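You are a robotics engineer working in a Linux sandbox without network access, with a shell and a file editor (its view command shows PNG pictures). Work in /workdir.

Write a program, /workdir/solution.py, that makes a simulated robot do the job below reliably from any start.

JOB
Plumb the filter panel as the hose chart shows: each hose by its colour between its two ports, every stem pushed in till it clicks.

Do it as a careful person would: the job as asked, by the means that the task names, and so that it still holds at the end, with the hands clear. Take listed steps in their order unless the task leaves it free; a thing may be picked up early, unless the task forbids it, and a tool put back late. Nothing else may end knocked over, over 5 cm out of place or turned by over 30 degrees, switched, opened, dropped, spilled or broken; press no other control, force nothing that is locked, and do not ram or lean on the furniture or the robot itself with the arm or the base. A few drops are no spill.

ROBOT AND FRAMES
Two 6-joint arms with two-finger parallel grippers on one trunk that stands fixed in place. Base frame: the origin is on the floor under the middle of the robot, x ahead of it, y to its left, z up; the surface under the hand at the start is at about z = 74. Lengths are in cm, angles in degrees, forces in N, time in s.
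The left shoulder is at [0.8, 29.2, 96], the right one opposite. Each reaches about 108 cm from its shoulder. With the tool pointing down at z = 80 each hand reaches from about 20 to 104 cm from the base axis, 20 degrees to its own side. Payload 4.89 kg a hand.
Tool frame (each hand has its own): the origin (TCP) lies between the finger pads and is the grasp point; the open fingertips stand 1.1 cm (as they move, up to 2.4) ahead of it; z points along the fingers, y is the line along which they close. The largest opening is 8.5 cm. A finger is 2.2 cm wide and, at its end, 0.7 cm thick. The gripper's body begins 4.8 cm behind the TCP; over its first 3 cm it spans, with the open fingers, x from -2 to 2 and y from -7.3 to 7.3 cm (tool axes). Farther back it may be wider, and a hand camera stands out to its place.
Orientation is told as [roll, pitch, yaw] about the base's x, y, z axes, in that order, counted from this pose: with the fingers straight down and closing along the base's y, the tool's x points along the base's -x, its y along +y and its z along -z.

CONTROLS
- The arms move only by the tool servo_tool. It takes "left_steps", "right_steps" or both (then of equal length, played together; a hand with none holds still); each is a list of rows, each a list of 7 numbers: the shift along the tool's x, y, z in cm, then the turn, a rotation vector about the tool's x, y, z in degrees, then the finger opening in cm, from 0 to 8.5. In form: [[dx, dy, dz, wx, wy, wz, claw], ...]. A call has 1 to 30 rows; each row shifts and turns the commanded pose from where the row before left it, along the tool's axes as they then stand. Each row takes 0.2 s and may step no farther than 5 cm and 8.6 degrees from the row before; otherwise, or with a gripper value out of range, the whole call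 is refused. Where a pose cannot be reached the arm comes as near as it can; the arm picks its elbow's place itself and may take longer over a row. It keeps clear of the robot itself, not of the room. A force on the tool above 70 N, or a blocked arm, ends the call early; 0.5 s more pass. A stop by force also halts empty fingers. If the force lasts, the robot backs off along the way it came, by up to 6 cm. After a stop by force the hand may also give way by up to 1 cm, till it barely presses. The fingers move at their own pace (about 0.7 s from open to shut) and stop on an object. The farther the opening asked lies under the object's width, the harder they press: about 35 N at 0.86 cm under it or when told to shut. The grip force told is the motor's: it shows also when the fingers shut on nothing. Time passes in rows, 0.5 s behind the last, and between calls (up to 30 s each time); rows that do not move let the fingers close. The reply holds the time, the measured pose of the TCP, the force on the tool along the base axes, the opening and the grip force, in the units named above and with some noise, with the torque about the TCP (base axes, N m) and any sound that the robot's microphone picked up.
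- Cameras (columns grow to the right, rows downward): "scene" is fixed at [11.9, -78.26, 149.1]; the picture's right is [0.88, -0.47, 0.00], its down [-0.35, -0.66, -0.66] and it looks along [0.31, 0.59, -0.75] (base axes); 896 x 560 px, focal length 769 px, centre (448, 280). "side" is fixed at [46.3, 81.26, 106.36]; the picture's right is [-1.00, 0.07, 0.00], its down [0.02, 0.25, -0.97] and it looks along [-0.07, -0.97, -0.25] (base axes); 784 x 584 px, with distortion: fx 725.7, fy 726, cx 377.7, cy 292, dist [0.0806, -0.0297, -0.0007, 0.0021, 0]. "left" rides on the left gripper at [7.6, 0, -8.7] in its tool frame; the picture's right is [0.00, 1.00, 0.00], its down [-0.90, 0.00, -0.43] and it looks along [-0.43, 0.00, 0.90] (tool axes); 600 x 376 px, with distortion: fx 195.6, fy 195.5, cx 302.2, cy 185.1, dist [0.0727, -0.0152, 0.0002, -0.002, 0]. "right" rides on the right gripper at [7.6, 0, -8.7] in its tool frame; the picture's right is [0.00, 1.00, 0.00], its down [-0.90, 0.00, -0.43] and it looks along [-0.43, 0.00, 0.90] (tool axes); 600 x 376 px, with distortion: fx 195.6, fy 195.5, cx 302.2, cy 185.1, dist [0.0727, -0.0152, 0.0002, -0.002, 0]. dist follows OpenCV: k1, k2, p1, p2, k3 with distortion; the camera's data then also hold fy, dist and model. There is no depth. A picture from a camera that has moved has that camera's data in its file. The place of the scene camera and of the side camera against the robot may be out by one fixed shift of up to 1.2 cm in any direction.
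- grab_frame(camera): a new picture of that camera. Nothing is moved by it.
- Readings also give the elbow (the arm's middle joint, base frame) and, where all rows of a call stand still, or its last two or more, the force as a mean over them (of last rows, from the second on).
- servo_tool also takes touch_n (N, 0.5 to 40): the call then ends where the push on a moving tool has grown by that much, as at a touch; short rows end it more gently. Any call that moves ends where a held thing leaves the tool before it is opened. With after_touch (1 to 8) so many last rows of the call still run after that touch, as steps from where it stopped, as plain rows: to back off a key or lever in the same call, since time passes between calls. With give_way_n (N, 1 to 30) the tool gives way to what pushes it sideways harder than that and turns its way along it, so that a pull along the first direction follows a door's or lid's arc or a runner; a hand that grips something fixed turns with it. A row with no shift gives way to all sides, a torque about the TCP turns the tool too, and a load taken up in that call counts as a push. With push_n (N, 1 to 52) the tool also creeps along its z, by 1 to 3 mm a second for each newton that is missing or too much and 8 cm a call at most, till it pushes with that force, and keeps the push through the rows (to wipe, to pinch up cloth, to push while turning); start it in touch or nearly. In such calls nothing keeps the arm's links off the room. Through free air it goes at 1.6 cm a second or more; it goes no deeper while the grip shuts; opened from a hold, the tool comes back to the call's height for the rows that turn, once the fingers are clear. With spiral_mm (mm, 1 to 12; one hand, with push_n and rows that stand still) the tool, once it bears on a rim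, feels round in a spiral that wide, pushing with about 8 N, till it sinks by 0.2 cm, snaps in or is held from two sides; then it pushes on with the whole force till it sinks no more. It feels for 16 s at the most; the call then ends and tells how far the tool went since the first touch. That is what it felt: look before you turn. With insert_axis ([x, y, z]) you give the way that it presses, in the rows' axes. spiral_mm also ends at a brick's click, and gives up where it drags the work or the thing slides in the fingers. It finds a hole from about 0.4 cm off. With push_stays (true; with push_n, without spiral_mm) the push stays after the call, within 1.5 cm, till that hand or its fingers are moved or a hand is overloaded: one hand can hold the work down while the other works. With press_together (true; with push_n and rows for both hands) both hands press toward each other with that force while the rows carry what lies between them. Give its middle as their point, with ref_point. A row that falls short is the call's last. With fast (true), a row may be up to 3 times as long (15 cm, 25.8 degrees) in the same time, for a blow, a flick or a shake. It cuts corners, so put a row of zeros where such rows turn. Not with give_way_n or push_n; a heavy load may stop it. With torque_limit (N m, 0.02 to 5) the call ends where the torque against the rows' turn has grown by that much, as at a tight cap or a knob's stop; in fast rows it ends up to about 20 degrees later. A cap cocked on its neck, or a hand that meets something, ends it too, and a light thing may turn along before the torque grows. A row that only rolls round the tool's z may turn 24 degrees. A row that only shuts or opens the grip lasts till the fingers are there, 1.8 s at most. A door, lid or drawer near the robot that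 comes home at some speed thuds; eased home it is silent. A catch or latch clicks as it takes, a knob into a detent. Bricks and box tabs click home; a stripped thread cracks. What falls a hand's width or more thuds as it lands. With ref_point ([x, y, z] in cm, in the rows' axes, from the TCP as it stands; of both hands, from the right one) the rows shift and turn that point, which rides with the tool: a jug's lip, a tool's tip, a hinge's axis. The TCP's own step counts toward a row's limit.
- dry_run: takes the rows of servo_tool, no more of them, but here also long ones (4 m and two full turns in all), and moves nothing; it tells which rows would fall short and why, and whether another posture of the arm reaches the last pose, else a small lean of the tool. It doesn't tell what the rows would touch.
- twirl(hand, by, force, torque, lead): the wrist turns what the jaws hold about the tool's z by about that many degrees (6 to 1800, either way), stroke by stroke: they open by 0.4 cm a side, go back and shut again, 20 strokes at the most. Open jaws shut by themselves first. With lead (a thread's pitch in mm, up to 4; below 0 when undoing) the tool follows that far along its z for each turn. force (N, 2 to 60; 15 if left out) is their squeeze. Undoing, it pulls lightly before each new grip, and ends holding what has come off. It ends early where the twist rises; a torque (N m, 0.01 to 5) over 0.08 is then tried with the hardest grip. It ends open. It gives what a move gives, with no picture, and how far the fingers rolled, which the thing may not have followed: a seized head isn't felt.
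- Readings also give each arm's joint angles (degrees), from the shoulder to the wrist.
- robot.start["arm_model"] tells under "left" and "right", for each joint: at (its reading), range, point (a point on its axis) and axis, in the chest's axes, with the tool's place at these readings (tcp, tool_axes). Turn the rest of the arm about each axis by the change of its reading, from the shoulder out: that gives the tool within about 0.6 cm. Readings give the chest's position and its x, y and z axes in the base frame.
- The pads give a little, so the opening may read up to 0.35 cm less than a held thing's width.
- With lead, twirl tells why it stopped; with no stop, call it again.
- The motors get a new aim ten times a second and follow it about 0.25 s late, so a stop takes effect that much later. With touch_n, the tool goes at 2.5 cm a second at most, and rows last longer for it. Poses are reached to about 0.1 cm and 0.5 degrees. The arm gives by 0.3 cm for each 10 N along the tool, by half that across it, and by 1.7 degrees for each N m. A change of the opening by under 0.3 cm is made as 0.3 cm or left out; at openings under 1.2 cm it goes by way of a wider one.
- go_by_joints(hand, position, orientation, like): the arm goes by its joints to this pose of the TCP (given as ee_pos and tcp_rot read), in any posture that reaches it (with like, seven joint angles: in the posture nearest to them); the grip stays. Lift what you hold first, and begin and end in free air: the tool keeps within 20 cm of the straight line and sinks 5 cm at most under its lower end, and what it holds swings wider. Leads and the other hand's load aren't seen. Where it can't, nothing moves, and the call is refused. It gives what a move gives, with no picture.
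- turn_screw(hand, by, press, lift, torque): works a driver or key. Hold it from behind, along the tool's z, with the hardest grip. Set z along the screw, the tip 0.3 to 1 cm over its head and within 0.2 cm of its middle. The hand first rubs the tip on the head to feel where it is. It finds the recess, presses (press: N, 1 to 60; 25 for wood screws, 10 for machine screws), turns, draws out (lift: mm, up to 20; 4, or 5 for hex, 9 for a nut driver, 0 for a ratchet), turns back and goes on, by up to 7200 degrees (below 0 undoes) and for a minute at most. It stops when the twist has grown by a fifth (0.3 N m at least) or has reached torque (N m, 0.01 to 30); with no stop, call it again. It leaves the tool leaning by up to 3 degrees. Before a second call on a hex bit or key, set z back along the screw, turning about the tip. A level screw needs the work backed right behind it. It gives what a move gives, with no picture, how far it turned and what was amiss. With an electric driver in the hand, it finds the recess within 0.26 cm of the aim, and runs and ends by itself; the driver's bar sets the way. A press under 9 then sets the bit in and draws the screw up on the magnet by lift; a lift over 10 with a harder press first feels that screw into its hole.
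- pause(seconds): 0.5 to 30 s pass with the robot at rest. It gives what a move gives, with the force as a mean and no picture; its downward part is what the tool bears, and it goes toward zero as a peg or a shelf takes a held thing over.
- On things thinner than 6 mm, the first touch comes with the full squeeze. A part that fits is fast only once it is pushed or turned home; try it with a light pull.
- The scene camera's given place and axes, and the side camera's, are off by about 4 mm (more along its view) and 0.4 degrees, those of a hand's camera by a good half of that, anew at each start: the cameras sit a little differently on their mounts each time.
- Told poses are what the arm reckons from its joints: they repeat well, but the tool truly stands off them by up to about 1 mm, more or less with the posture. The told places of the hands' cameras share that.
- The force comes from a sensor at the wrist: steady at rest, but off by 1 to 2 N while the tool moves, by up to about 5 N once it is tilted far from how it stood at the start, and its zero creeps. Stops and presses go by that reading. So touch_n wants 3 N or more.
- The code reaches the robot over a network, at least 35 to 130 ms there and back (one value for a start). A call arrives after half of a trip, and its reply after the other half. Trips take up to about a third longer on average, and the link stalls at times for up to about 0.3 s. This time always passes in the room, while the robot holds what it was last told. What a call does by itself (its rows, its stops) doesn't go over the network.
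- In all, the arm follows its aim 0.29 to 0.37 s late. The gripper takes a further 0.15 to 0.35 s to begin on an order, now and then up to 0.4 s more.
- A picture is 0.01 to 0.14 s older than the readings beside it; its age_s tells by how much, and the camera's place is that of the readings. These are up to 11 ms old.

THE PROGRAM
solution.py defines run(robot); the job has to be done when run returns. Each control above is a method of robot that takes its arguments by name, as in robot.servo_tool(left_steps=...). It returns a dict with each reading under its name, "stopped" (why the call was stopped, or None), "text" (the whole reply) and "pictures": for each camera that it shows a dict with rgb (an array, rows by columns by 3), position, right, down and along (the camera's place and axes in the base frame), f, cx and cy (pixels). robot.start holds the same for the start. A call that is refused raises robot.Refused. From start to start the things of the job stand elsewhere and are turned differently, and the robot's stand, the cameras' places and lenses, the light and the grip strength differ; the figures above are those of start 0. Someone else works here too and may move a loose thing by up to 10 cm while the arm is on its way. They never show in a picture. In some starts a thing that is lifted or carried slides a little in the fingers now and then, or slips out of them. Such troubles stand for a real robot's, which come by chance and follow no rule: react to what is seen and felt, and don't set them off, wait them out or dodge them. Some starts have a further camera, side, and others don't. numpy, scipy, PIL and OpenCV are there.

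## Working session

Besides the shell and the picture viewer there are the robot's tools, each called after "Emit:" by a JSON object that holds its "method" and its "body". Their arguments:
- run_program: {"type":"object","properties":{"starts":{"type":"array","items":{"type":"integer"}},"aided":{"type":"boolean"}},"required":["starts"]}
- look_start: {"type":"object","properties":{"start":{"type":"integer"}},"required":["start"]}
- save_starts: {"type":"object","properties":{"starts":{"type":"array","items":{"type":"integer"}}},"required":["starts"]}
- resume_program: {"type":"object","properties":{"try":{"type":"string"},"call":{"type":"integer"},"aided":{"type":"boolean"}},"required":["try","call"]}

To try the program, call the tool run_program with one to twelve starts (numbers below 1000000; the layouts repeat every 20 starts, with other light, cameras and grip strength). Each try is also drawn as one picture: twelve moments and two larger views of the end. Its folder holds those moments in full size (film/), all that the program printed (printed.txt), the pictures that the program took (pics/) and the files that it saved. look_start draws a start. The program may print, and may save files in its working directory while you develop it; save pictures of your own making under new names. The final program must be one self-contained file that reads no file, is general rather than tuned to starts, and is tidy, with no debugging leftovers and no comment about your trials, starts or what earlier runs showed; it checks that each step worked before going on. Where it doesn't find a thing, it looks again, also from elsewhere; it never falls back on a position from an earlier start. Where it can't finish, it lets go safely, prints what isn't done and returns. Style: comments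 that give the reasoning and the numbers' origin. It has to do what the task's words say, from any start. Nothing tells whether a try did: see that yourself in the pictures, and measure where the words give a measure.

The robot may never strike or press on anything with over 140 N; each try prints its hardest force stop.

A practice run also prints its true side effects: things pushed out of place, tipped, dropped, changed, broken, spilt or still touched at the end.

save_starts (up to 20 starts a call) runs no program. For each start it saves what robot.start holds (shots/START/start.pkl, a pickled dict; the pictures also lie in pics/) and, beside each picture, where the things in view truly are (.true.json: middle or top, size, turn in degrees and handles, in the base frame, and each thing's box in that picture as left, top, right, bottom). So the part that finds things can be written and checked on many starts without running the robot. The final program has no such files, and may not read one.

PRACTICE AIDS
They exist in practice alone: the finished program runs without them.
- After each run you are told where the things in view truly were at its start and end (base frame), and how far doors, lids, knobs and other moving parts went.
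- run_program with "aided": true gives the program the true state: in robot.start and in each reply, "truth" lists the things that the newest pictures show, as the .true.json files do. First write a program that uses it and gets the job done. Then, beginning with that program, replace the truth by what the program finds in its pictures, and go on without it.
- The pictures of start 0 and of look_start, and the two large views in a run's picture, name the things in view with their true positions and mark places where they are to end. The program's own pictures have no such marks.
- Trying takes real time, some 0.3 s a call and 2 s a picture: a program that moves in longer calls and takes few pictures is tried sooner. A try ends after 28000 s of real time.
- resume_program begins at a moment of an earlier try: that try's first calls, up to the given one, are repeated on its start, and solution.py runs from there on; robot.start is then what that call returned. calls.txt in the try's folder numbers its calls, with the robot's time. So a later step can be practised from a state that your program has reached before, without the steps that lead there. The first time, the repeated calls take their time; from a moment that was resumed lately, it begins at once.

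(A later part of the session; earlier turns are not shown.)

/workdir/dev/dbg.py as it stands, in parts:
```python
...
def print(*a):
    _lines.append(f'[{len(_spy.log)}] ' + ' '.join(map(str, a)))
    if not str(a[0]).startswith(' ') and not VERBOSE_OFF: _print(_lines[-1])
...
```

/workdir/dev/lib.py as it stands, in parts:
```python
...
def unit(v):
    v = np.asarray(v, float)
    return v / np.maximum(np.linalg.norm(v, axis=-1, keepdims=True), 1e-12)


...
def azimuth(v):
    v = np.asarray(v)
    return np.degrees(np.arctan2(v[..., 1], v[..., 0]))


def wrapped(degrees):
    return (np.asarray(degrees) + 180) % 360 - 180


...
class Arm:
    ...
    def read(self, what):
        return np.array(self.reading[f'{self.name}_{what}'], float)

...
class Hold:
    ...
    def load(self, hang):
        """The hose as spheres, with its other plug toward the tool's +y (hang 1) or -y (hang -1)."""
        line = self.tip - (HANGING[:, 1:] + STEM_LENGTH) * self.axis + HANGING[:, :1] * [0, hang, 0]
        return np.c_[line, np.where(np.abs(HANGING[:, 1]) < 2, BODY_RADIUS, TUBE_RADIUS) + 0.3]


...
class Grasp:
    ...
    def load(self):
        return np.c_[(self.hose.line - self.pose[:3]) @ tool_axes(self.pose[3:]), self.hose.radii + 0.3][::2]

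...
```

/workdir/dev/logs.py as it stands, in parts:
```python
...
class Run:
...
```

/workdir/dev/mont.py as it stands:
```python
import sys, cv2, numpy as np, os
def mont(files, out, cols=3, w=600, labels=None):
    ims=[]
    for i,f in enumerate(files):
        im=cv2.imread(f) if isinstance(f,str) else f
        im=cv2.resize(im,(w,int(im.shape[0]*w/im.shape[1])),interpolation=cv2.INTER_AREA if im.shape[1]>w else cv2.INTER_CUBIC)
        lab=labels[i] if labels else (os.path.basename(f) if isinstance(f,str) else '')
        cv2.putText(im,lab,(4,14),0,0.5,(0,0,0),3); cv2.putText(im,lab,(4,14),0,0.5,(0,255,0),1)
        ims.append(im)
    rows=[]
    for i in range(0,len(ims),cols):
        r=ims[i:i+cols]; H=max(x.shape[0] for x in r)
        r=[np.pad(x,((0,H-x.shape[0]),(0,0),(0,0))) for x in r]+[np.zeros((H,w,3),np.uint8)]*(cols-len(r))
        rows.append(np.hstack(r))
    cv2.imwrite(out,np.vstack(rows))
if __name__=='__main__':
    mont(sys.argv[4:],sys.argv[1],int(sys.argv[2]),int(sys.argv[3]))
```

View /workdir/runs/042_start27/film.png

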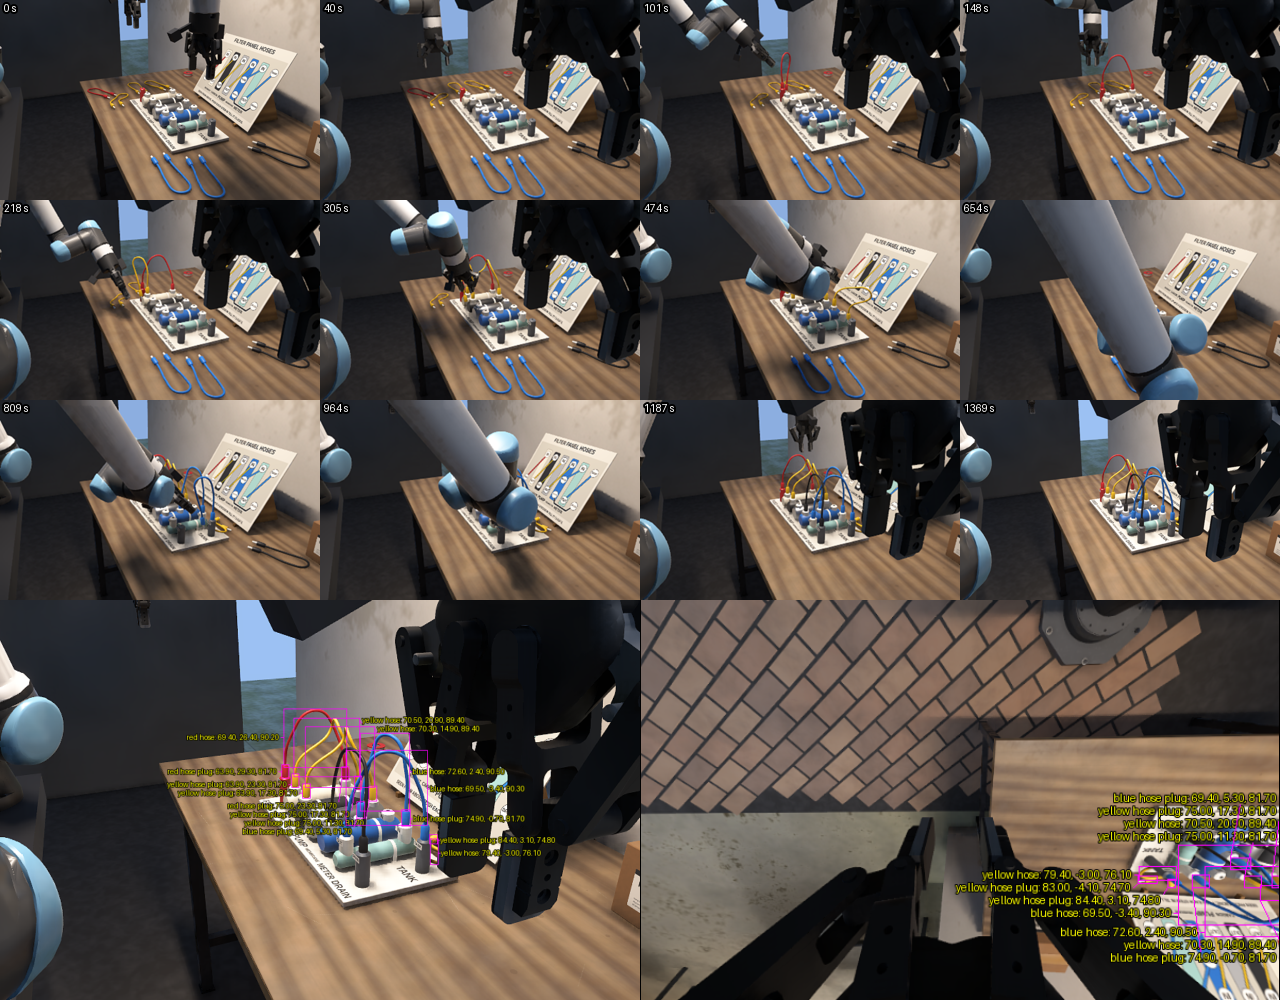

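```bash
cd /workdir/dev && cat t43.py logs.py; python3 - <<'E'
from logs import *
r=Run('042_start27')
for e in r.log[248:400]:
    T=[t for t in e.get('truth',[]) if 'yellow' in t['name'] and 'plug' in t['name'] and t['centre'][1]<9]
    if 'pic' in e or e.get('heard') or e.get('stopped'): print(e['n'], round(e.get('t',0)), e['chain'][-40:], e.get('heard'), (e.get('stopped') or '')[:30], [(np.round(t['centre'],1).tolist(), t.get('tilt')) for t in T])
E
```

```text
from logs import *
import sys
r=Run(sys.argv[1]); ns=list(map(int,sys.argv[2:])); ims=[]
for n in ns:
    e=r.log[n-1]; v=r.view(e); im=cv2.resize(cv2.imread(e['file'])[:240,100:500],None,fx=2,fy=2,interpolation=cv2.INTER_CUBIC)
    for t in e.get('truth',[]):
        if 'plug' in t['name'] and t['centre'][2]>76:
            cv2.circle(im,tuple(((v.pixel(np.array(t['centre']))-[100,0]+.5)*2).astype(int)),3,(0,255,0) if t['centre'][2]>81.4 else (255,0,255),-1)
            if t['centre'][2]<81.4: print(n,t['centre'],t['tilt'])
    ims.append(im)
if len(ims)%2: ims.append(ims[0]*0)
cv2.imwrite('/tmp/a.png',np.vstack([np.hstack(ims[i:i+2]) for i in range(0,len(ims),2)]))
from lib import *
import pickle, json, glob, time, os
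from mont import mont
np.set_printoptions(linewidth=200, suppress=True, precision=2)
class Run:
    def __init__(s, name):
        s.dir = f'/workdir/runs/{name}'; s.__dict__.update(pickle.load(open(s.dir + '/log.pkl', 'rb')))
        s.P = Panel(s.panel); s.pics = [e for e in s.log if 'pic' in e]
        s.files = sorted(f for f in glob.glob(s.dir + '/pics/*.png') if not os.path.basename(f).startswith('000_'))
        for e, f in zip(s.pics, s.files): e['file'] = f
    def view(s, e):
        if isinstance(e, int): e = s.log[e - 1]
        return View(dict(e['pic'], rgb=np.ascontiguousarray(cv2.imread(e['file'])[..., ::-1])), s.mounts.get(e['args']['camera'], np.zeros(6)))
    def pose(s, e, arm): return np.r_[e[arm + '_ee_pos'], e[arm + '_tcp_rot']]
def draw_plug(im, v, p, k=1, col=(0, 255, 0), off=(0, 0)):
    for q in (p.tip, p.middle + SHOULDER * p.axis, p.root): cv2.circle(im, tuple((((v.pixel(q) - off) + .5) * k).astype(int)), 2, col, -1)
def show(name, a=0, b=None, skip=('look_round',)):
    r = Run(name)
    for e in r.log[a - 1 if a else 0:b]:
        if any(k in e['chain'] for k in skip) or e['call'] in ('dry_run','pause'): continue
        if 'pic' in e: print(e['n'], e['chain'][-30:], os.path.basename(e['file']), [(t['centre'], t['tilt']) for t in e.get('truth', []) if 'plug' in t['name'] and t['centre'][2] > 75.5][:6]); continue
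        h = [k for k in e['args'] if k.endswith('_steps')][0][:-6]
        o = {k: v for k, v in e['args'].items() if k in ('push_n', 'spiral_mm', 'touch_n')}
        print(e['n'], e['chain'][-30:], h[0], len(e['args'][h + '_steps']), o or '', f"t={e['t']:.1f}", r.pose(e, h), 'F', np.round(e[h + '_ft_force']), 'w', e[h + '_grip_width'], e.get('heard') or '', (e['stopped'] or '')[28:110])
if __name__ == '__main__':
    import sys; show(sys.argv[1], *map(int, sys.argv[2:]))
251 0 first_end/pick/take/check_hold/look None  []
253 0 first_end/check_hold/look None  []
256 0 first_end/seat/look None  [([74.8, 5.1, 89.5], 1), ([78.5, 1.7, 85.3], 1)]
258 393 first_end/seat None stopped in row 14 (left hand): [([74.5, 5.6, 83.3], 1), ([78.5, 2.0, 78.9], 2)]
259 397 first_end/seat/tap_for_bore None stopped in row 16 (left hand): [([75.0, 5.0, 83.3], 1), ([78.9, 1.5, 79.0], 2)]
260 400 first_end/seat/tap_for_bore None stopped in row 12 (left hand): [([74.9, 5.1, 83.3], 1), ([78.9, 1.5, 79.0], 2)]
261 403 first_end/seat/tap_for_bore None stopped in row 14 (left hand): [([75.0, 5.3, 83.1], 1), ([79.0, 1.7, 78.6], 2)]
262 406 first_end/seat None stopped in row 3 (left hand):  [([75.0, 5.3, 82.2], 0), ([78.9, 1.5, 77.7], 2)]
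265 409 first_end/seat/push_home/press snap  [([75.0, 5.3, 81.7], 1), ([79.9, 1.2, 76.9], 10)]
274 0 second_end/look_round/look None  [([75.0, 5.3, 81.7], 1), ([80.0, 1.8, 77.0], 7)]
277 0 second_end/look_round/look None  [([75.0, 5.3, 81.7], 1), ([80.0, 1.8, 77.0], 7)]
280 0 second_end/look_round/look None  [([75.0, 5.3, 81.7], 1), ([80.0, 1.8, 77.0], 7)]
283 0 second_end/look_round/look None  [([75.0, 5.3, 81.7], 1), ([80.0, 1.8, 77.0], 7)]
286 0 second_end/look None  [([75.0, 5.3, 81.7], 1), ([80.0, 5.4, 76.0], 20)]
289 0 second_end/take/check_hold/look None  [([75.0, 5.3, 81.7], 1)]
294 0 review/find_panel/look_round/look None  [([75.0, 5.2, 81.7], 1), ([80.1, 3.0, 76.1], 8)]
297 0 review/look_round/look None  [([75.0, 5.2, 81.7], 1), ([80.1, 3.0, 76.1], 8)]
300 0 review/look_round/look None  [([75.0, 5.2, 81.7], 1), ([80.1, 3.0, 76.1], 8)]
303 0 review/look_round/look None  [([75.0, 5.2, 81.7], 1), ([80.1, 3.0, 76.1], 8)]
307 0 second_end/look_round/look None  [([75.0, 5.2, 81.7], 1), ([80.1, 3.0, 76.1], 8)]
310 0 second_end/look_round/look None  [([75.0, 5.2, 81.7], 1), ([80.1, 3.0, 76.1], 8)]
313 0 second_end/look_round/look None  [([75.0, 5.2, 81.7], 1), ([80.1, 3.0, 76.1], 8)]
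316 0 second_end/look_round/look None  [([75.0, 5.2, 81.7], 1), ([80.1, 3.0, 76.1], 8)]
319 0 second_end/look_round/look None  [([75.0, 5.2, 81.7], 1), ([80.1, 3.0, 76.1], 8)]
322 0 second_end/look None  [([75.0, 5.2, 81.7], 1)]
325 0 second_end/take/check_hold/look None  [([75.0, 5.3, 81.7], 2)]
330 0 review/find_panel/look_round/look None  [([75.0, 5.3, 81.7], 1)]
333 0 review/look_round/look None  [([75.0, 5.3, 81.7], 1)]
336 0 review/look_round/look None  [([75.0, 5.3, 81.7], 1)]
339 0 review/look_round/look None  [([75.0, 5.3, 81.7], 1)]
343 0 second_end/look_round/look None  [([75.0, 5.3, 81.7], 1)]
346 0 second_end/look_round/look None  [([75.0, 5.3, 81.7], 1)]
349 0 second_end/look_round/look None  [([75.0, 5.3, 81.7], 1)]
352 0 second_end/look_round/look None  [([75.0, 5.3, 81.7], 1)]
355 0 second_end/look_round/look None  [([75.0, 5.3, 81.7], 1)]
360 0 review/find_panel/look_round/look None  [([75.0, 5.3, 81.7], 1)]
363 0 review/look_round/look None  [([75.0, 5.3, 81.7], 1)]
366 0 review/look_round/look None  [([75.0, 5.3, 81.7], 1)]
369 0 review/look_round/look None  [([75.0, 5.3, 81.7], 1)]
373 0 second_end/look_round/look None  [([75.0, 5.3, 81.7], 1)]
376 0 second_end/look_round/look None  [([75.0, 5.3, 81.7], 1)]
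379 0 second_end/look_round/look None  [([75.0, 5.3, 81.7], 1)]
382 0 second_end/look_round/look None  [([75.0, 5.3, 81.7], 1)]
385 0 second_end/look_round/look None  [([75.0, 5.3, 81.7], 1)]
391 0 second_end/rehang/take/check_hold/look None  [([75.0, 5.3, 81.7], 3)]
392 604 second_end/rehang pop  [([80.1, -1.1, 83.6], 39), ([80.4, 1.3, 78.1], 13)]
397 0 review/find_panel/look_round/look None  [([83.0, -4.1, 74.7], 88), ([84.4, 3.1, 74.8], 79)]
400 0 review/look_round/look None  [([83.0, -4.1, 74.7], 88), ([84.4, 3.1, 74.8], 79)]
```

```bash
cd /workdir/dev && python3 - <<'E'
from logs import *
r=Run('042_start27')
ims=[cv2.imread(r.log[n-1]['file']) for n in (248,253,256,274,277,280,283,286,289)]
cv2.imwrite('/tmp/a.png',np.vstack([np.hstack(ims[i:i+3]) for i in range(0,9,3)]))
for n in (244,248,251,253,254,255,256,265,267,268,274):
    e=r.log[n-1]; print(n,e['chain'][-30:],[(t['name'][7:],np.round(t['centre'],1).tolist(),t.get('tilt'),t.get('size')) for t in e.get('truth',[]) if 'yellow' in t['name'] and (t['centre'][1]<9 or 27<t['centre'][1] and t['centre'][0]<58)])
E
python3 logs.py 042_start27 245 290
```

```text
244 d_hoses/survey/look_round/look [('hose', [55.8, 38.3, 74.4], None, None), ('hose plug', [51.1, 30.3, 74.7], 90, [1.4, 1.4, 4.2]), ('hose plug', [55.0, 30.7, 74.7], 90, [1.4, 1.4, 4.2])]
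248 irst_end/pick/look_closer/look [('hose', [55.8, 38.3, 74.4], None, None), ('hose plug', [51.1, 30.3, 74.7], 90, [1.4, 1.4, 4.2]), ('hose plug', [55.0, 30.7, 74.7], 90, [1.4, 1.4, 4.2])]
251 _end/pick/take/check_hold/look [('hose', [55.8, 38.3, 74.4], None, None), ('hose plug', [51.1, 30.3, 74.7], 90, [1.4, 1.4, 4.2]), ('hose plug', [55.0, 30.7, 74.7], 90, [1.4, 1.4, 4.2])]
253 first_end/check_hold/look [('hose', [55.2, 38.1, 79.4], None, None), ('hose plug', [51.0, 30.3, 83.7], 90, [1.4, 1.4, 4.2]), ('hose plug', [54.6, 30.7, 74.9], 73, [1.4, 1.4, 4.2])]
254 first_end/go/gets_through [('hose', [55.1, 38.3, 79.6], None, None), ('hose plug', [51.0, 30.3, 83.7], 90, [1.4, 1.4, 4.2]), ('hose plug', [54.5, 31.1, 74.9], 73, [1.4, 1.4, 4.2])]
255 first_end/go [('hose', [79.7, 0.7, 94.2], None, None), ('hose plug', [74.8, 5.1, 89.5], 1, [1.4, 1.4, 4.2]), ('hose plug', [78.5, 1.8, 85.3], 1, [1.4, 1.4, 4.2])]
256 first_end/seat/look [('hose', [79.7, 0.7, 94.2], None, None), ('hose plug', [74.8, 5.1, 89.5], 1, [1.4, 1.4, 4.2]), ('hose plug', [78.5, 1.7, 85.3], 1, [1.4, 1.4, 4.2])]
265 first_end/seat/push_home/press [('hose', [80.2, 0.7, 86.2], None, None), ('hose plug', [75.0, 5.3, 81.7], 1, [1.4, 1.4, 4.2]), ('hose plug', [79.9, 1.2, 76.9], 10, [1.4, 1.4, 4.2])]
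267 end/seat/push_home/let_go/grip [('hose', [80.3, 0.8, 86.2], None, None), ('hose plug', [75.0, 5.3, 81.7], 1, [1.4, 1.4, 4.2]), ('hose plug', [80.0, 1.8, 77.0], 7, [1.4, 1.4, 4.2])]
268 irst_end/seat/push_home/let_go [('hose', [80.3, 0.8, 86.2], None, None), ('hose plug', [75.0, 5.3, 81.7], 1, [1.4, 1.4, 4.2]), ('hose plug', [80.0, 1.8, 77.0], 7, [1.4, 1.4, 4.2])]
274 second_end/look_round/look [('hose', [80.3, 0.8, 86.2], None, None), ('hose plug', [75.0, 5.3, 81.7], 1, [1.4, 1.4, 4.2]), ('hose plug', [80.0, 1.8, 77.0], 7, [1.4, 1.4, 4.2])]
245 first_end/pick/grip l 1  t=371.3 [81.47 37.76 90.37 -0.1   8.   89.6 ] F [0. 0. 0.] w 2.96  
247 first_end/pick/go l 9  t=373.8 [50.92 32.57 81.51 -0.3  57.2  93.7 ] F [ 1. -0.  3.] w 2.96  
248 irst_end/pick/look_closer/look 220_left.png [([63.9, 29.3, 81.7], 1), ([75.0, 23.3, 81.7], 1), ([75.0, 11.2, 81.7], 1), ([63.9, 17.3, 81.7], 1), ([75.0, 17.3, 81.7], 1), ([63.9, 23.3, 81.7], 2)]
249 first_end/pick/take l 11 {'touch_n': 6} t=376.9 [50.92 32.64 76.33  0.8  57.1  94.4 ] F [ 1. -0.  3.] w 2.96  
250 first_end/pick/take/grip l 1  t=378.4 [50.91 32.64 76.33  0.8  57.1  94.4 ] F [1. 0. 3.] w 1.44  
251 _end/pick/take/check_hold/look 236_left.png [([63.9, 29.3, 81.7], 1), ([75.0, 23.3, 81.7], 1), ([75.0, 11.2, 81.7], 1), ([63.9, 17.3, 81.7], 1), ([75.0, 17.3, 81.7], 1), ([63.9, 23.3, 81.7], 2)]
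252 first_end l 4  t=380.0 [50.9  32.64 85.34  0.9  57.1  94.4 ] F [ 1. -0.  2.] w 1.44  
253 first_end/check_hold/look 239_left.png [([63.9, 29.3, 81.7], 1), ([75.0, 23.3, 81.7], 1), ([51.0, 30.3, 83.7], 90), ([75.0, 11.2, 81.7], 1), ([63.9, 17.3, 81.7], 1), ([75.0, 17.3, 81.7], 1)]
255 first_end/go l 27  t=386.5 [ 73.57   3.92  91.89   0.   -33.2   44.6 ] F [ 0. -1.  0.] w 1.44  
256 first_end/seat/look 244_left.png [([63.9, 29.3, 81.7], 1), ([75.0, 23.3, 81.7], 1), ([74.8, 5.1, 89.5], 1), ([78.5, 1.7, 85.3], 1), ([75.0, 11.2, 81.7], 1), ([63.9, 17.3, 81.7], 1)]
257 first_end/seat l 11 {'touch_n': 10} t=389.6 [ 73.48   4.35  86.68   0.   -33.1   44.6 ] F [ 0. -1.  1.] w 1.44  
258 first_end/seat l 16 {'touch_n': 5} t=392.9 [ 73.36   4.41  85.67   0.   -33.1   45.1 ] F [ 1. -1.  2.] w 1.44  ): the force on the tool changed by as much as was asked; the commanded pose now l
259 first_end/seat/tap_for_bore l 17 {'touch_n': 5} t=396.7 [ 73.8    3.88  85.66  -0.2  -32.7   44.7 ] F [ 1. -1.  2.] w 1.44  ): the force on the tool changed by as much as was asked; the commanded pose now l
260 first_end/seat/tap_for_bore l 13 {'touch_n': 5} t=399.7 [ 73.7    3.94  85.66   0.1  -33.1   44.6 ] F [ 1. -0.  2.] w 1.44  ): the force on the tool changed by as much as was asked; the commanded pose now l
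261 first_end/seat/tap_for_bore l 14 {'touch_n': 5} t=403.2 [ 73.86   4.08  85.41   0.3  -33.    45.  ] F [-2.  1.  1.] w 1.44  ): the force on the tool changed by as much as was asked; the commanded pose now l
262 first_end/seat l 3 {'push_n': 12, 'spiral_mm': 3} t=406.5 [ 73.79   4.12  84.5   -0.4  -33.6   43.7 ] F [ 0. -0.  2.] w 1.44  : it sank and bears again, or is held from two sides; the commanded pose is now th
263 first_end/seat/push_home/press l 1  t=407.4 [ 73.8    4.1   84.49  -0.3  -33.8   43.7 ] F [-5.  0. 12.] w 1.44  
264 first_end/seat/push_home/press l 1  t=408.4 [ 73.8    4.12  84.43  -0.7  -34.    43.9 ] F [-4. -1. 18.] w 1.44  
265 first_end/seat/push_home/press l 1  t=409.3 [ 73.79   4.14  83.98  -0.9  -34.2   43.9 ] F [-1. -3. 16.] w 1.44 snap 
266 first_end/seat/push_home/press l 1  t=410.2 [ 73.82   4.13  84.    -0.5  -33.8   43.7 ] F [ 1. -0.  2.] w 1.44  
267 end/seat/push_home/let_go/grip l 1  t=411.7 [ 73.8    4.14  83.96  -0.5  -33.8   43.7 ] F [ 1. -0.  1.] w 3.0  
268 irst_end/seat/push_home/let_go l 5  t=413.4 [ 70.56   1.09  87.95  -0.5  -33.8   43.7 ] F [ 0. -0.  1.] w 3.0  
270 second_end/use/park/go l 20  t=418.4 [ 42.03  58.02 112.    -0.2    0.    -0.1 ] F [ 1. -0.  0.] w 3.0  
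271 second_end/grip r 1  t=420.3 [ 42.11 -57.98 112.03  -0.3    0.1    0.1 ] F [-0.  0. -0.] w 2.96  
285 second_end/go r 24  t=448.0 [ 81.13  -2.11  84.68  -7.3  -30.   120.6 ] F [-0. -2.  0.] w 2.96  
286 second_end/look 270_left.png [([63.9, 29.3, 81.7], 1), ([75.0, 23.3, 81.7], 1), ([75.0, 5.3, 81.7], 1), ([80.0, 5.4, 76.0], 20), ([75.0, 11.3, 81.7], 1), ([63.9, 17.3, 81.7], 1)]
287 second_end/take r 12 {'touch_n': 6} t=451.9 [ 80.32   0.95  79.64  -6.   -30.   120.3 ] F [-0. -2. -0.] w 2.96  
288 second_end/take/grip r 1  t=453.4 [ 80.33   0.93  79.64  -6.   -30.   120.3 ] F [-0. -1. -0.] w 0.0  
289 econd_end/take/check_hold/look 273_left.png [([63.9, 29.3, 81.7], 1), ([75.0, 23.3, 81.7], 1), ([75.0, 5.3, 81.7], 1), ([77.7, 14.7, 80.0], 45), ([75.0, 11.3, 81.7], 1), ([63.9, 17.3, 81.7], 1)]
290 recover/grip r 1  t=454.9 [ 80.34   0.92  79.64  -5.9  -30.   120.3 ] F [-0. -2. -0.] w 3.0  
```

View /tmp/a.png

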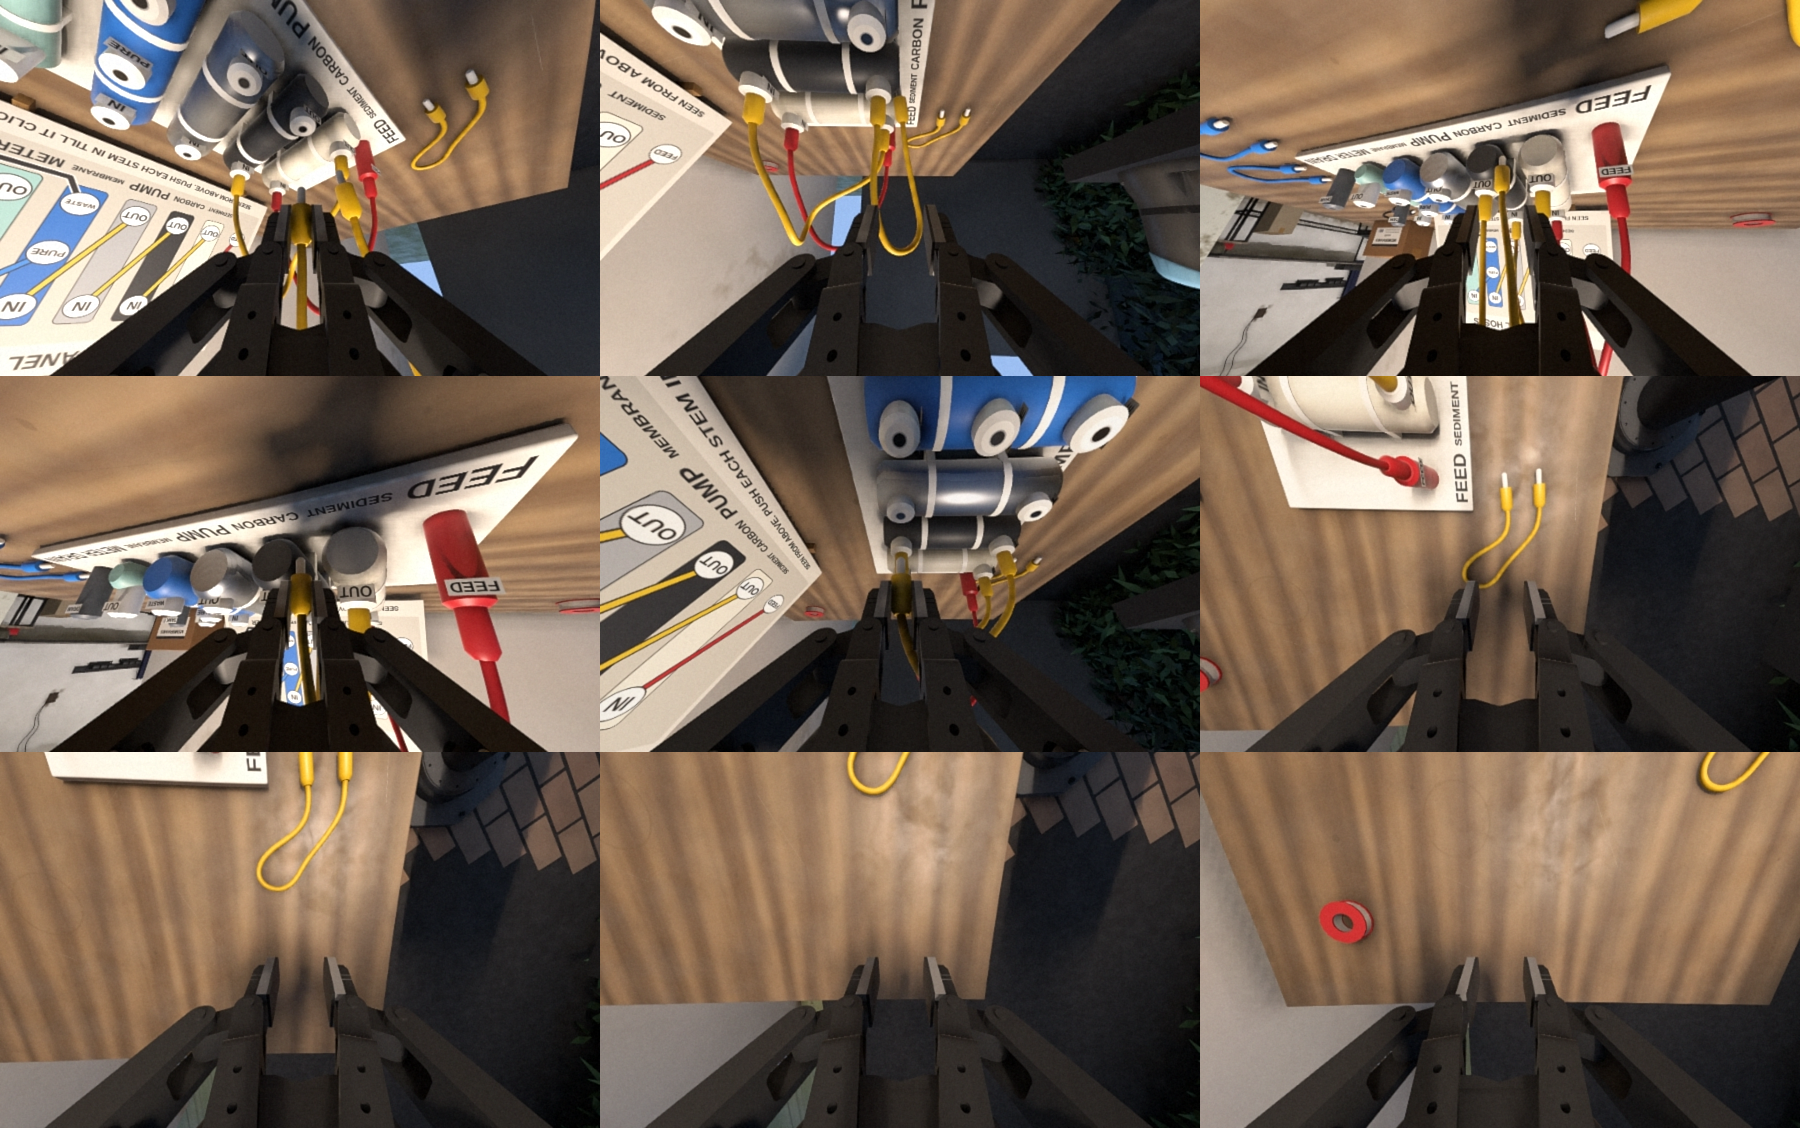

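```bash
cd /workdir/dev && ls ../runs/042_start27/pics/*.png | wc -l; ls ../runs/042_start27/pics | grep png | tr '\n' ' ' | cut -c1-1500; python3 - <<'E'
from logs import *
r=Run('042_start27'); print(len(r.pics), [e['n'] for e in r.pics][:100])
E
sed -n 1,30p ../runs/042_start27/calls.txt | tr '\n' ';'; df -h /workdir | tail -1
```

```text
261
000_left.png 000_right.png 000_scene.png 000_side.png 005_right.png 009_right.png 012_right.png 016_right.png 019_right.png 026_left.png 030_left.png 033_left.png 037_left.png 040_left.png 043_left.png 047_left.png 050_left.png 053_left.png 058_left.png 062_left.png 064_left.png 068_left.png 084_left.png 089_left.png 093_left.png 096_left.png 099_left.png 1000_left.png 1003_left.png 1008_right.png 1011_right.png 1014_right.png 1017_right.png 1020_right.png 1023_right.png 1028_right.png 1031_right.png 1034_right.png 1037_right.png 118_left.png 121_left.png 124_left.png 128_left.png 131_left.png 134_left.png 139_left.png 142_left.png 144_left.png 148_left.png 164_left.png 167_left.png 172_left.png 175_left.png 178_left.png 191_left.png 194_left.png 198_left.png 201_left.png 204_left.png 207_left.png 211_left.png 215_left.png 217_left.png 220_left.png 236_left.png 239_left.png 244_left.png 247_left.png 249_left.png 264_left.png 267_left.png 270_left.png 273_left.png 276_left.png 279_left.png 283_left.png 287_left.png 289_left.png 292_left.png 312_right.png 315_right.png 318_right.png 321_right.png 325_right.png 328_right.png 333_right.png 336_right.png 339_right.png 342_right.png 347_right.png 350_right.png 353_right.png 356_right.png 359_right.png 362_right.png 366_right.png 371_right.png 374_right.png 377_right.png 380_right.png 384_right.png 388_right.png 391_right.png 394_right.png 397_right.png 402_right.png 405_right.png 409_right.png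 412_right.png 416_right.png 419_right.
257 [5, 8, 11, 14, 17, 22, 25, 28, 31, 34, 37, 40, 43, 46, 50, 53, 55, 58, 71, 75, 78, 81, 83, 98, 101, 104, 107, 110, 113, 117, 120, 122, 125, 139, 142, 146, 149, 151, 163, 166, 169, 172, 175, 178, 182, 185, 187, 190, 204, 207, 211, 214, 216, 229, 232, 235, 238, 241, 244, 248, 251, 253, 256, 274, 277, 280, 283, 286, 289, 294, 297, 300, 303, 307, 310, 313, 316, 319, 322, 325, 330, 333, 336, 339, 343, 346, 349, 352, 355, 360, 363, 366, 369, 373, 376, 379, 382, 385, 391, 397]
1 0.1 s dry_run;2 2.4 s servo_tool;3 2.5 s dry_run;4 4.2 s servo_tool;5 4.2 s grab_frame;6 5.0 s dry_run;7 8.3 s servo_tool;8 8.3 s grab_frame;9 8.4 s dry_run;10 11.7 s servo_tool;11 11.8 s grab_frame;12 11.8 s dry_run;13 15.3 s servo_tool;14 15.4 s grab_frame;15 16.1 s dry_run;16 20.0 s servo_tool;17 20.1 s grab_frame;18 20.4 s dry_run;19 25.8 s servo_tool;20 25.8 s dry_run;21 30.3 s servo_tool;22 30.4 s grab_frame;23 30.5 s dry_run;24 33.8 s servo_tool;25 33.8 s grab_frame;26 33.9 s dry_run;27 37.2 s servo_tool;28 37.4 s grab_frame;29 38.1 s dry_run;30 40.0 s servo_tool;/dev/vda        252G  5.2G   76G   7% /
```

```bash
cd /workdir/dev && python3 - <<'E'
import re
s=open('logs.py').read()
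s=s.replace("s.files = sorted(f for f in glob.glob(s.dir + '/pics/*.png') if not os.path.basename(f).startswith('000_'))","s.files = sorted((f for f in glob.glob(s.dir + '/pics/*.png') if not os.path.basename(f).startswith('000_')), key=lambda f: int(os.path.basename(f).split('_')[0]))")
open('logs.py','w').write(s)
E
python3 - <<'E'
from logs import *
r=Run('042_start27')
ims=[cv2.imread(r.log[n-1]['file']) for n in (248,256,274,277,280,283,286,289,343)]
cv2.imwrite('/tmp/a.png',np.vstack([np.hstack(ims[i:i+3]) for i in range(0,9,3)]))
E
```

```text
(no output)
```

View /tmp/a.png

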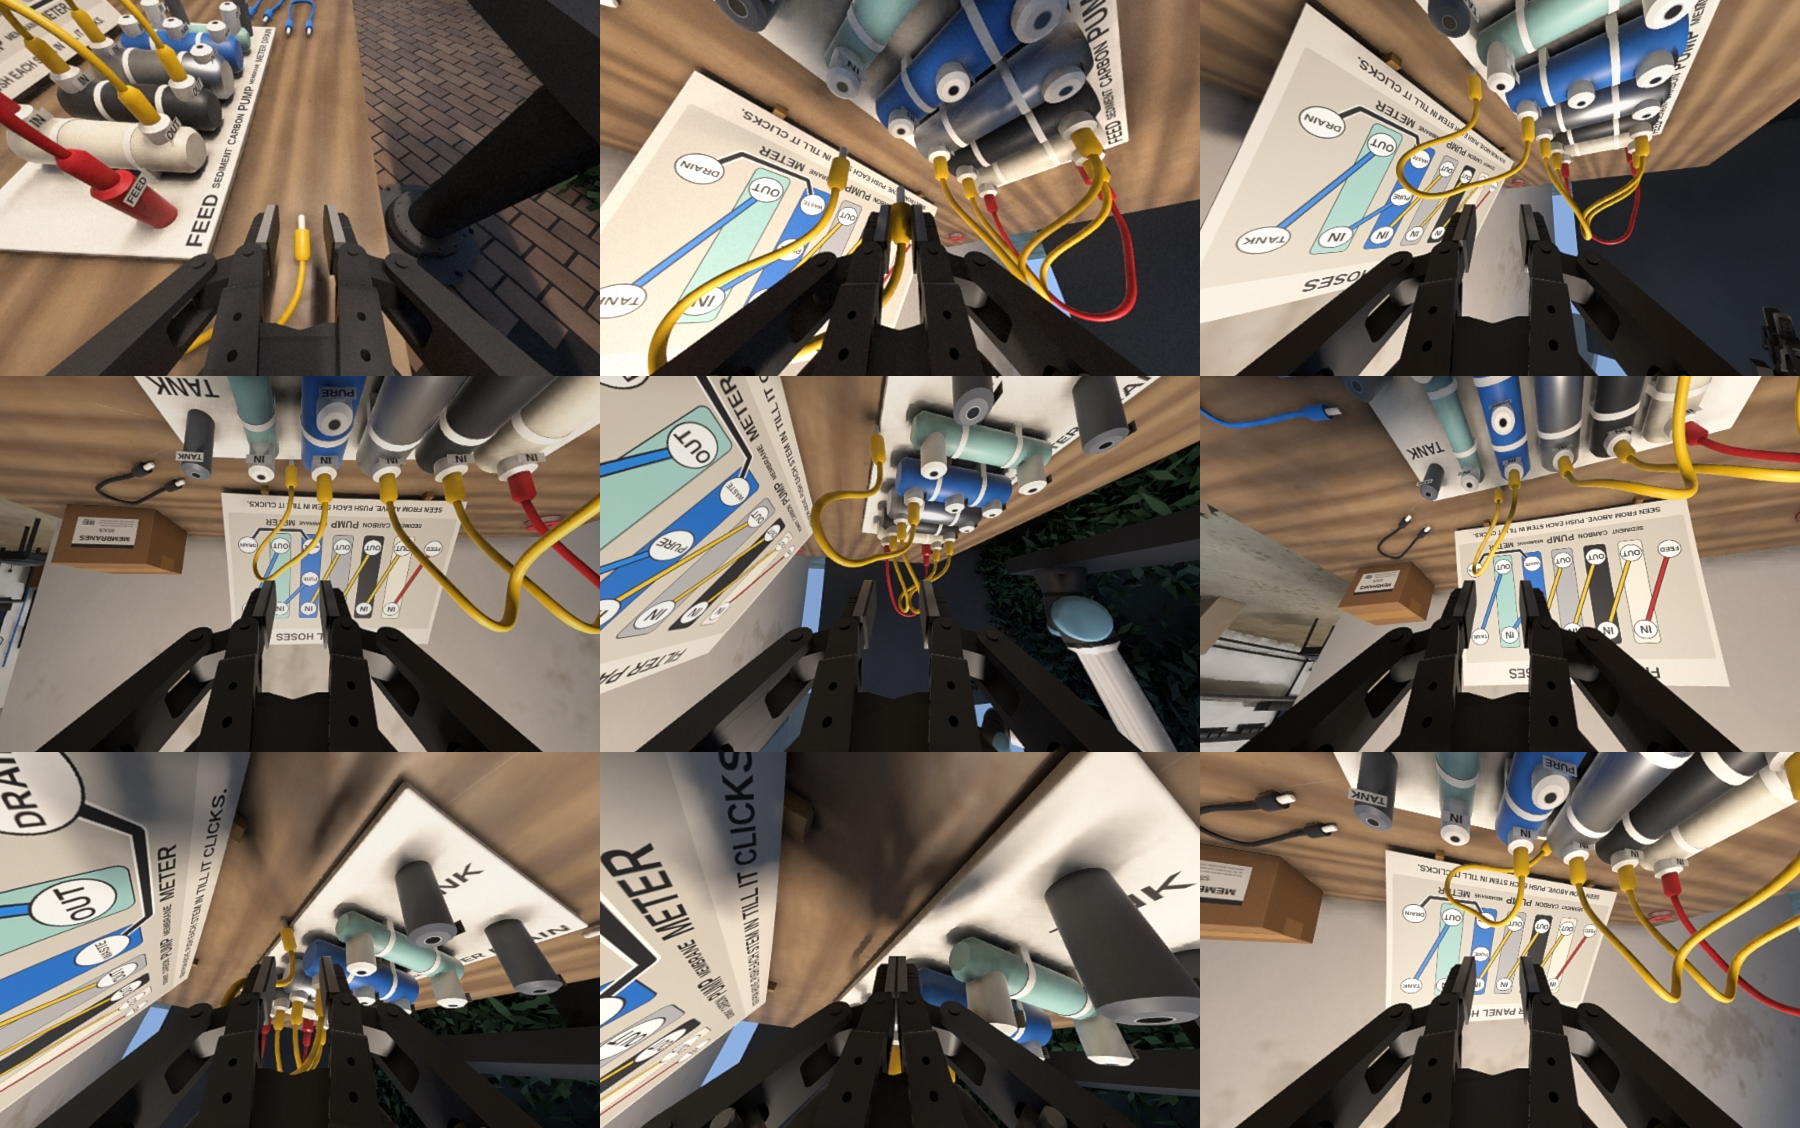

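```bash
cd /workdir/dev && ls ../shots | tr '\n' ' '; cat sv.py; python3 - <<'E'
import json,glob,numpy as np
np.set_printoptions(precision=1,suppress=True)
for k in range(20):
    T={}
    for f in glob.glob(f'../shots/{k}/pics/*.true.json')+glob.glob(f'../shots/{k}/*.true.json'):
        d=json.load(open(f)); d=d if isinstance(d,list) else d.get('things',d)
        for t in d: T[t['name'],tuple(t.get('centre') or t.get('top'))]=t
    P=[t for t in T.values() if t['name'].endswith('plug')]; H=[t for t in T.values() if t['name'].endswith('hose')]
    print(k,len(P),len(H), end=' ')
    if k==0: print(P[0],H[0])
E
```

```text
0 1 10 11 12 13 14 15 16 17 18 19 2 3 4 5 6 7 8 9 """sv.py RUN:N ... : mosaic of the survey that ends at call N, with the traced hoses"""
from logs import *
import sys
from t10 import draw
def survey_views(r,n):
    es=[e for e in r.pics if e['n']<=n and 'survey' in e['chain']]
    out=[es[-1]]
    for e in es[-2::-1]:
        if out[0]['n']-e['n']>4: break
        out.insert(0,e)
    return out
class Rob:
    def __init__(s,r): s.start=r.start
def room_of(r):
    arms=[Arm(Rob(r),'left'),Arm(Rob(r),'right')]
    return Room(arms,r.P,r.chart)
def survey(r,n):
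    es=survey_views(r,n); V=[r.view(e) for e in es]; P=r.P; sd=1 if es[0]['args']['camera']=='left' else -1
    places = np.vstack([level_grid([0, 29*sd, z - PORT_HEIGHT], (36, 28), 0.3).reshape(-1, 3) for z in (0.7,1.6)])
    places = P.to_base(places[(np.abs(places[:, :2]) > [8.5, 15]).any(1)])
    above = room_of(r).distance(places)
    return es,V,search_hoses(V, places[(above > 0.4) & (above < 1.7)], P.table),sd
if __name__=='__main__':
  ims=[]
  for a in sys.argv[1:]:
    name,n=a.split(':'); r=Run(name); es,V,H,sd=survey(r,int(n)); P=r.P
    print(a,[(h.colour,round(float(h.score),2),[p.middle.round(1).tolist() for p in h.plugs]) for h in H])
    ims+=[draw(P,V,H,sd)]
    mont([e['file'] for e in es],'../v/b.png',3,600)
  mont(ims,'../v/a.png',min(5,len(ims)),380,sys.argv[1:])
0 10 6 {'name': 'red hose plug', 'centre': [30.8, 21.5, 74.7], 'size': [1.4, 1.4, 4.2], 'yaw': 4.0, 'tilt': 90, 'foot_top_z': [74.0, 75.4]} {'name': 'red hose', 'centre': [33.3, 30.3, 74.4], 'corners': [[30.9, 23.5, 74.7], [34.9, 23.3, 74.7], [35.4, 35.4, 74.3], [31.6, 35.6, 74.3]], 'top_z': 74.7, 'box': [405, -12, 490, 8]}
1 10 6 2 10 6 3 10 6 4 10 6 5 10 6 6 10 6 7 10 6 8 10 6 9 10 6 10 10 6 11 10 6 12 10 6 13 10 6 14 10 6 15 10 6 16 10 6 17 10 6 18 10 6 19 10 6 
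```

```bash
cd /workdir/dev && python3 - <<'E'
import json,glob,numpy as np,cv2
from lib import *
np.set_printoptions(precision=1,suppress=True)
for k in range(20):
    T={}
    for f in glob.glob(f'../shots/{k}/pics/*.true.json')+glob.glob(f'../shots/{k}/*.true.json'):
        d=json.load(open(f)); d=d if isinstance(d,list) else d.get('things',d)
        for t in d: T[t['name'],tuple(t.get('centre') or t.get('top'))]=t
    P=np.array([t['centre'] for t in T.values() if t['name'].endswith('plug')]); H=[t for t in T.values() if t['name'].endswith('hose')]
    out=[]
    for h in H:
        c=np.array(h['corners'])
        if len(c)<4: continue
        d=np.linalg.norm(P[:,None]-c[:2],axis=-1); 
        if d.min(0).max()>2.6: continue
        p=P[d.argmin(0)]; ax=unit(c[:2]-p)  # root - middle
        bend=c[2:].mean(0)
        out.append(f"{h['name'][0]} gap {np.linalg.norm(p[0]-p[1]):.1f} lean "+','.join(f"{wrapped(azimuth(bend-c[i])-azimuth(ax[i])):+.0f}" for i in (0,1)))
    print(k,' | '.join(out))
E
```

```text
0 r gap 4.0 lean -9,+9 | y gap 4.0 lean -8,+10
1 y gap 3.9 lean -9,+9 | y gap 3.2 lean -10,+10
2 y gap 4.0 lean -7,+12
3 
4 y gap 8.3 lean -4,+7 | y gap 2.9 lean -9,+9 | y gap 9.3 lean -5,+4
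5 y gap 4.0 lean -8,+8
6 r gap 4.0 lean -8,+7 | y gap 4.0 lean -9,+10 | y gap 3.9 lean -12,+10
7 y gap 3.9 lean -46,-32
8 r gap 4.0 lean -10,+9 | y gap 3.5 lean -10,+11 | y gap 5.6 lean -9,+7
9 y gap 4.0 lean -10,+11
10 r gap 4.8 lean -6,+7 | y gap 4.0 lean -9,+10
11 r gap 4.0 lean -12,+10 | y gap 4.0 lean -9,+9
12 r gap 3.9 lean -12,+10 | y gap 4.4 lean -8,+8 | y gap 2.9 lean -11,+11
13 r gap 4.0 lean -9,+10 | y gap 4.1 lean -7,+8
14 y gap 4.1 lean -7,+9 | y gap 4.0 lean -8,+10
15 y gap 4.0 lean -9,+11
16 r gap 4.1 lean -8,+7 | y gap 4.0 lean -7,+9 | y gap 3.9 lean -10,+12 | y gap 4.0 lean -10,+10
17 y gap 4.1 lean -8,+8 | y gap 4.0 lean -8,+11
18 r gap 4.2 lean -8,+12 | y gap 2.5 lean -9,+12
19 r gap 4.0 lean -10,+9 | y gap 4.0 lean -8,+11 | y gap 4.0 lean -10,+9
```

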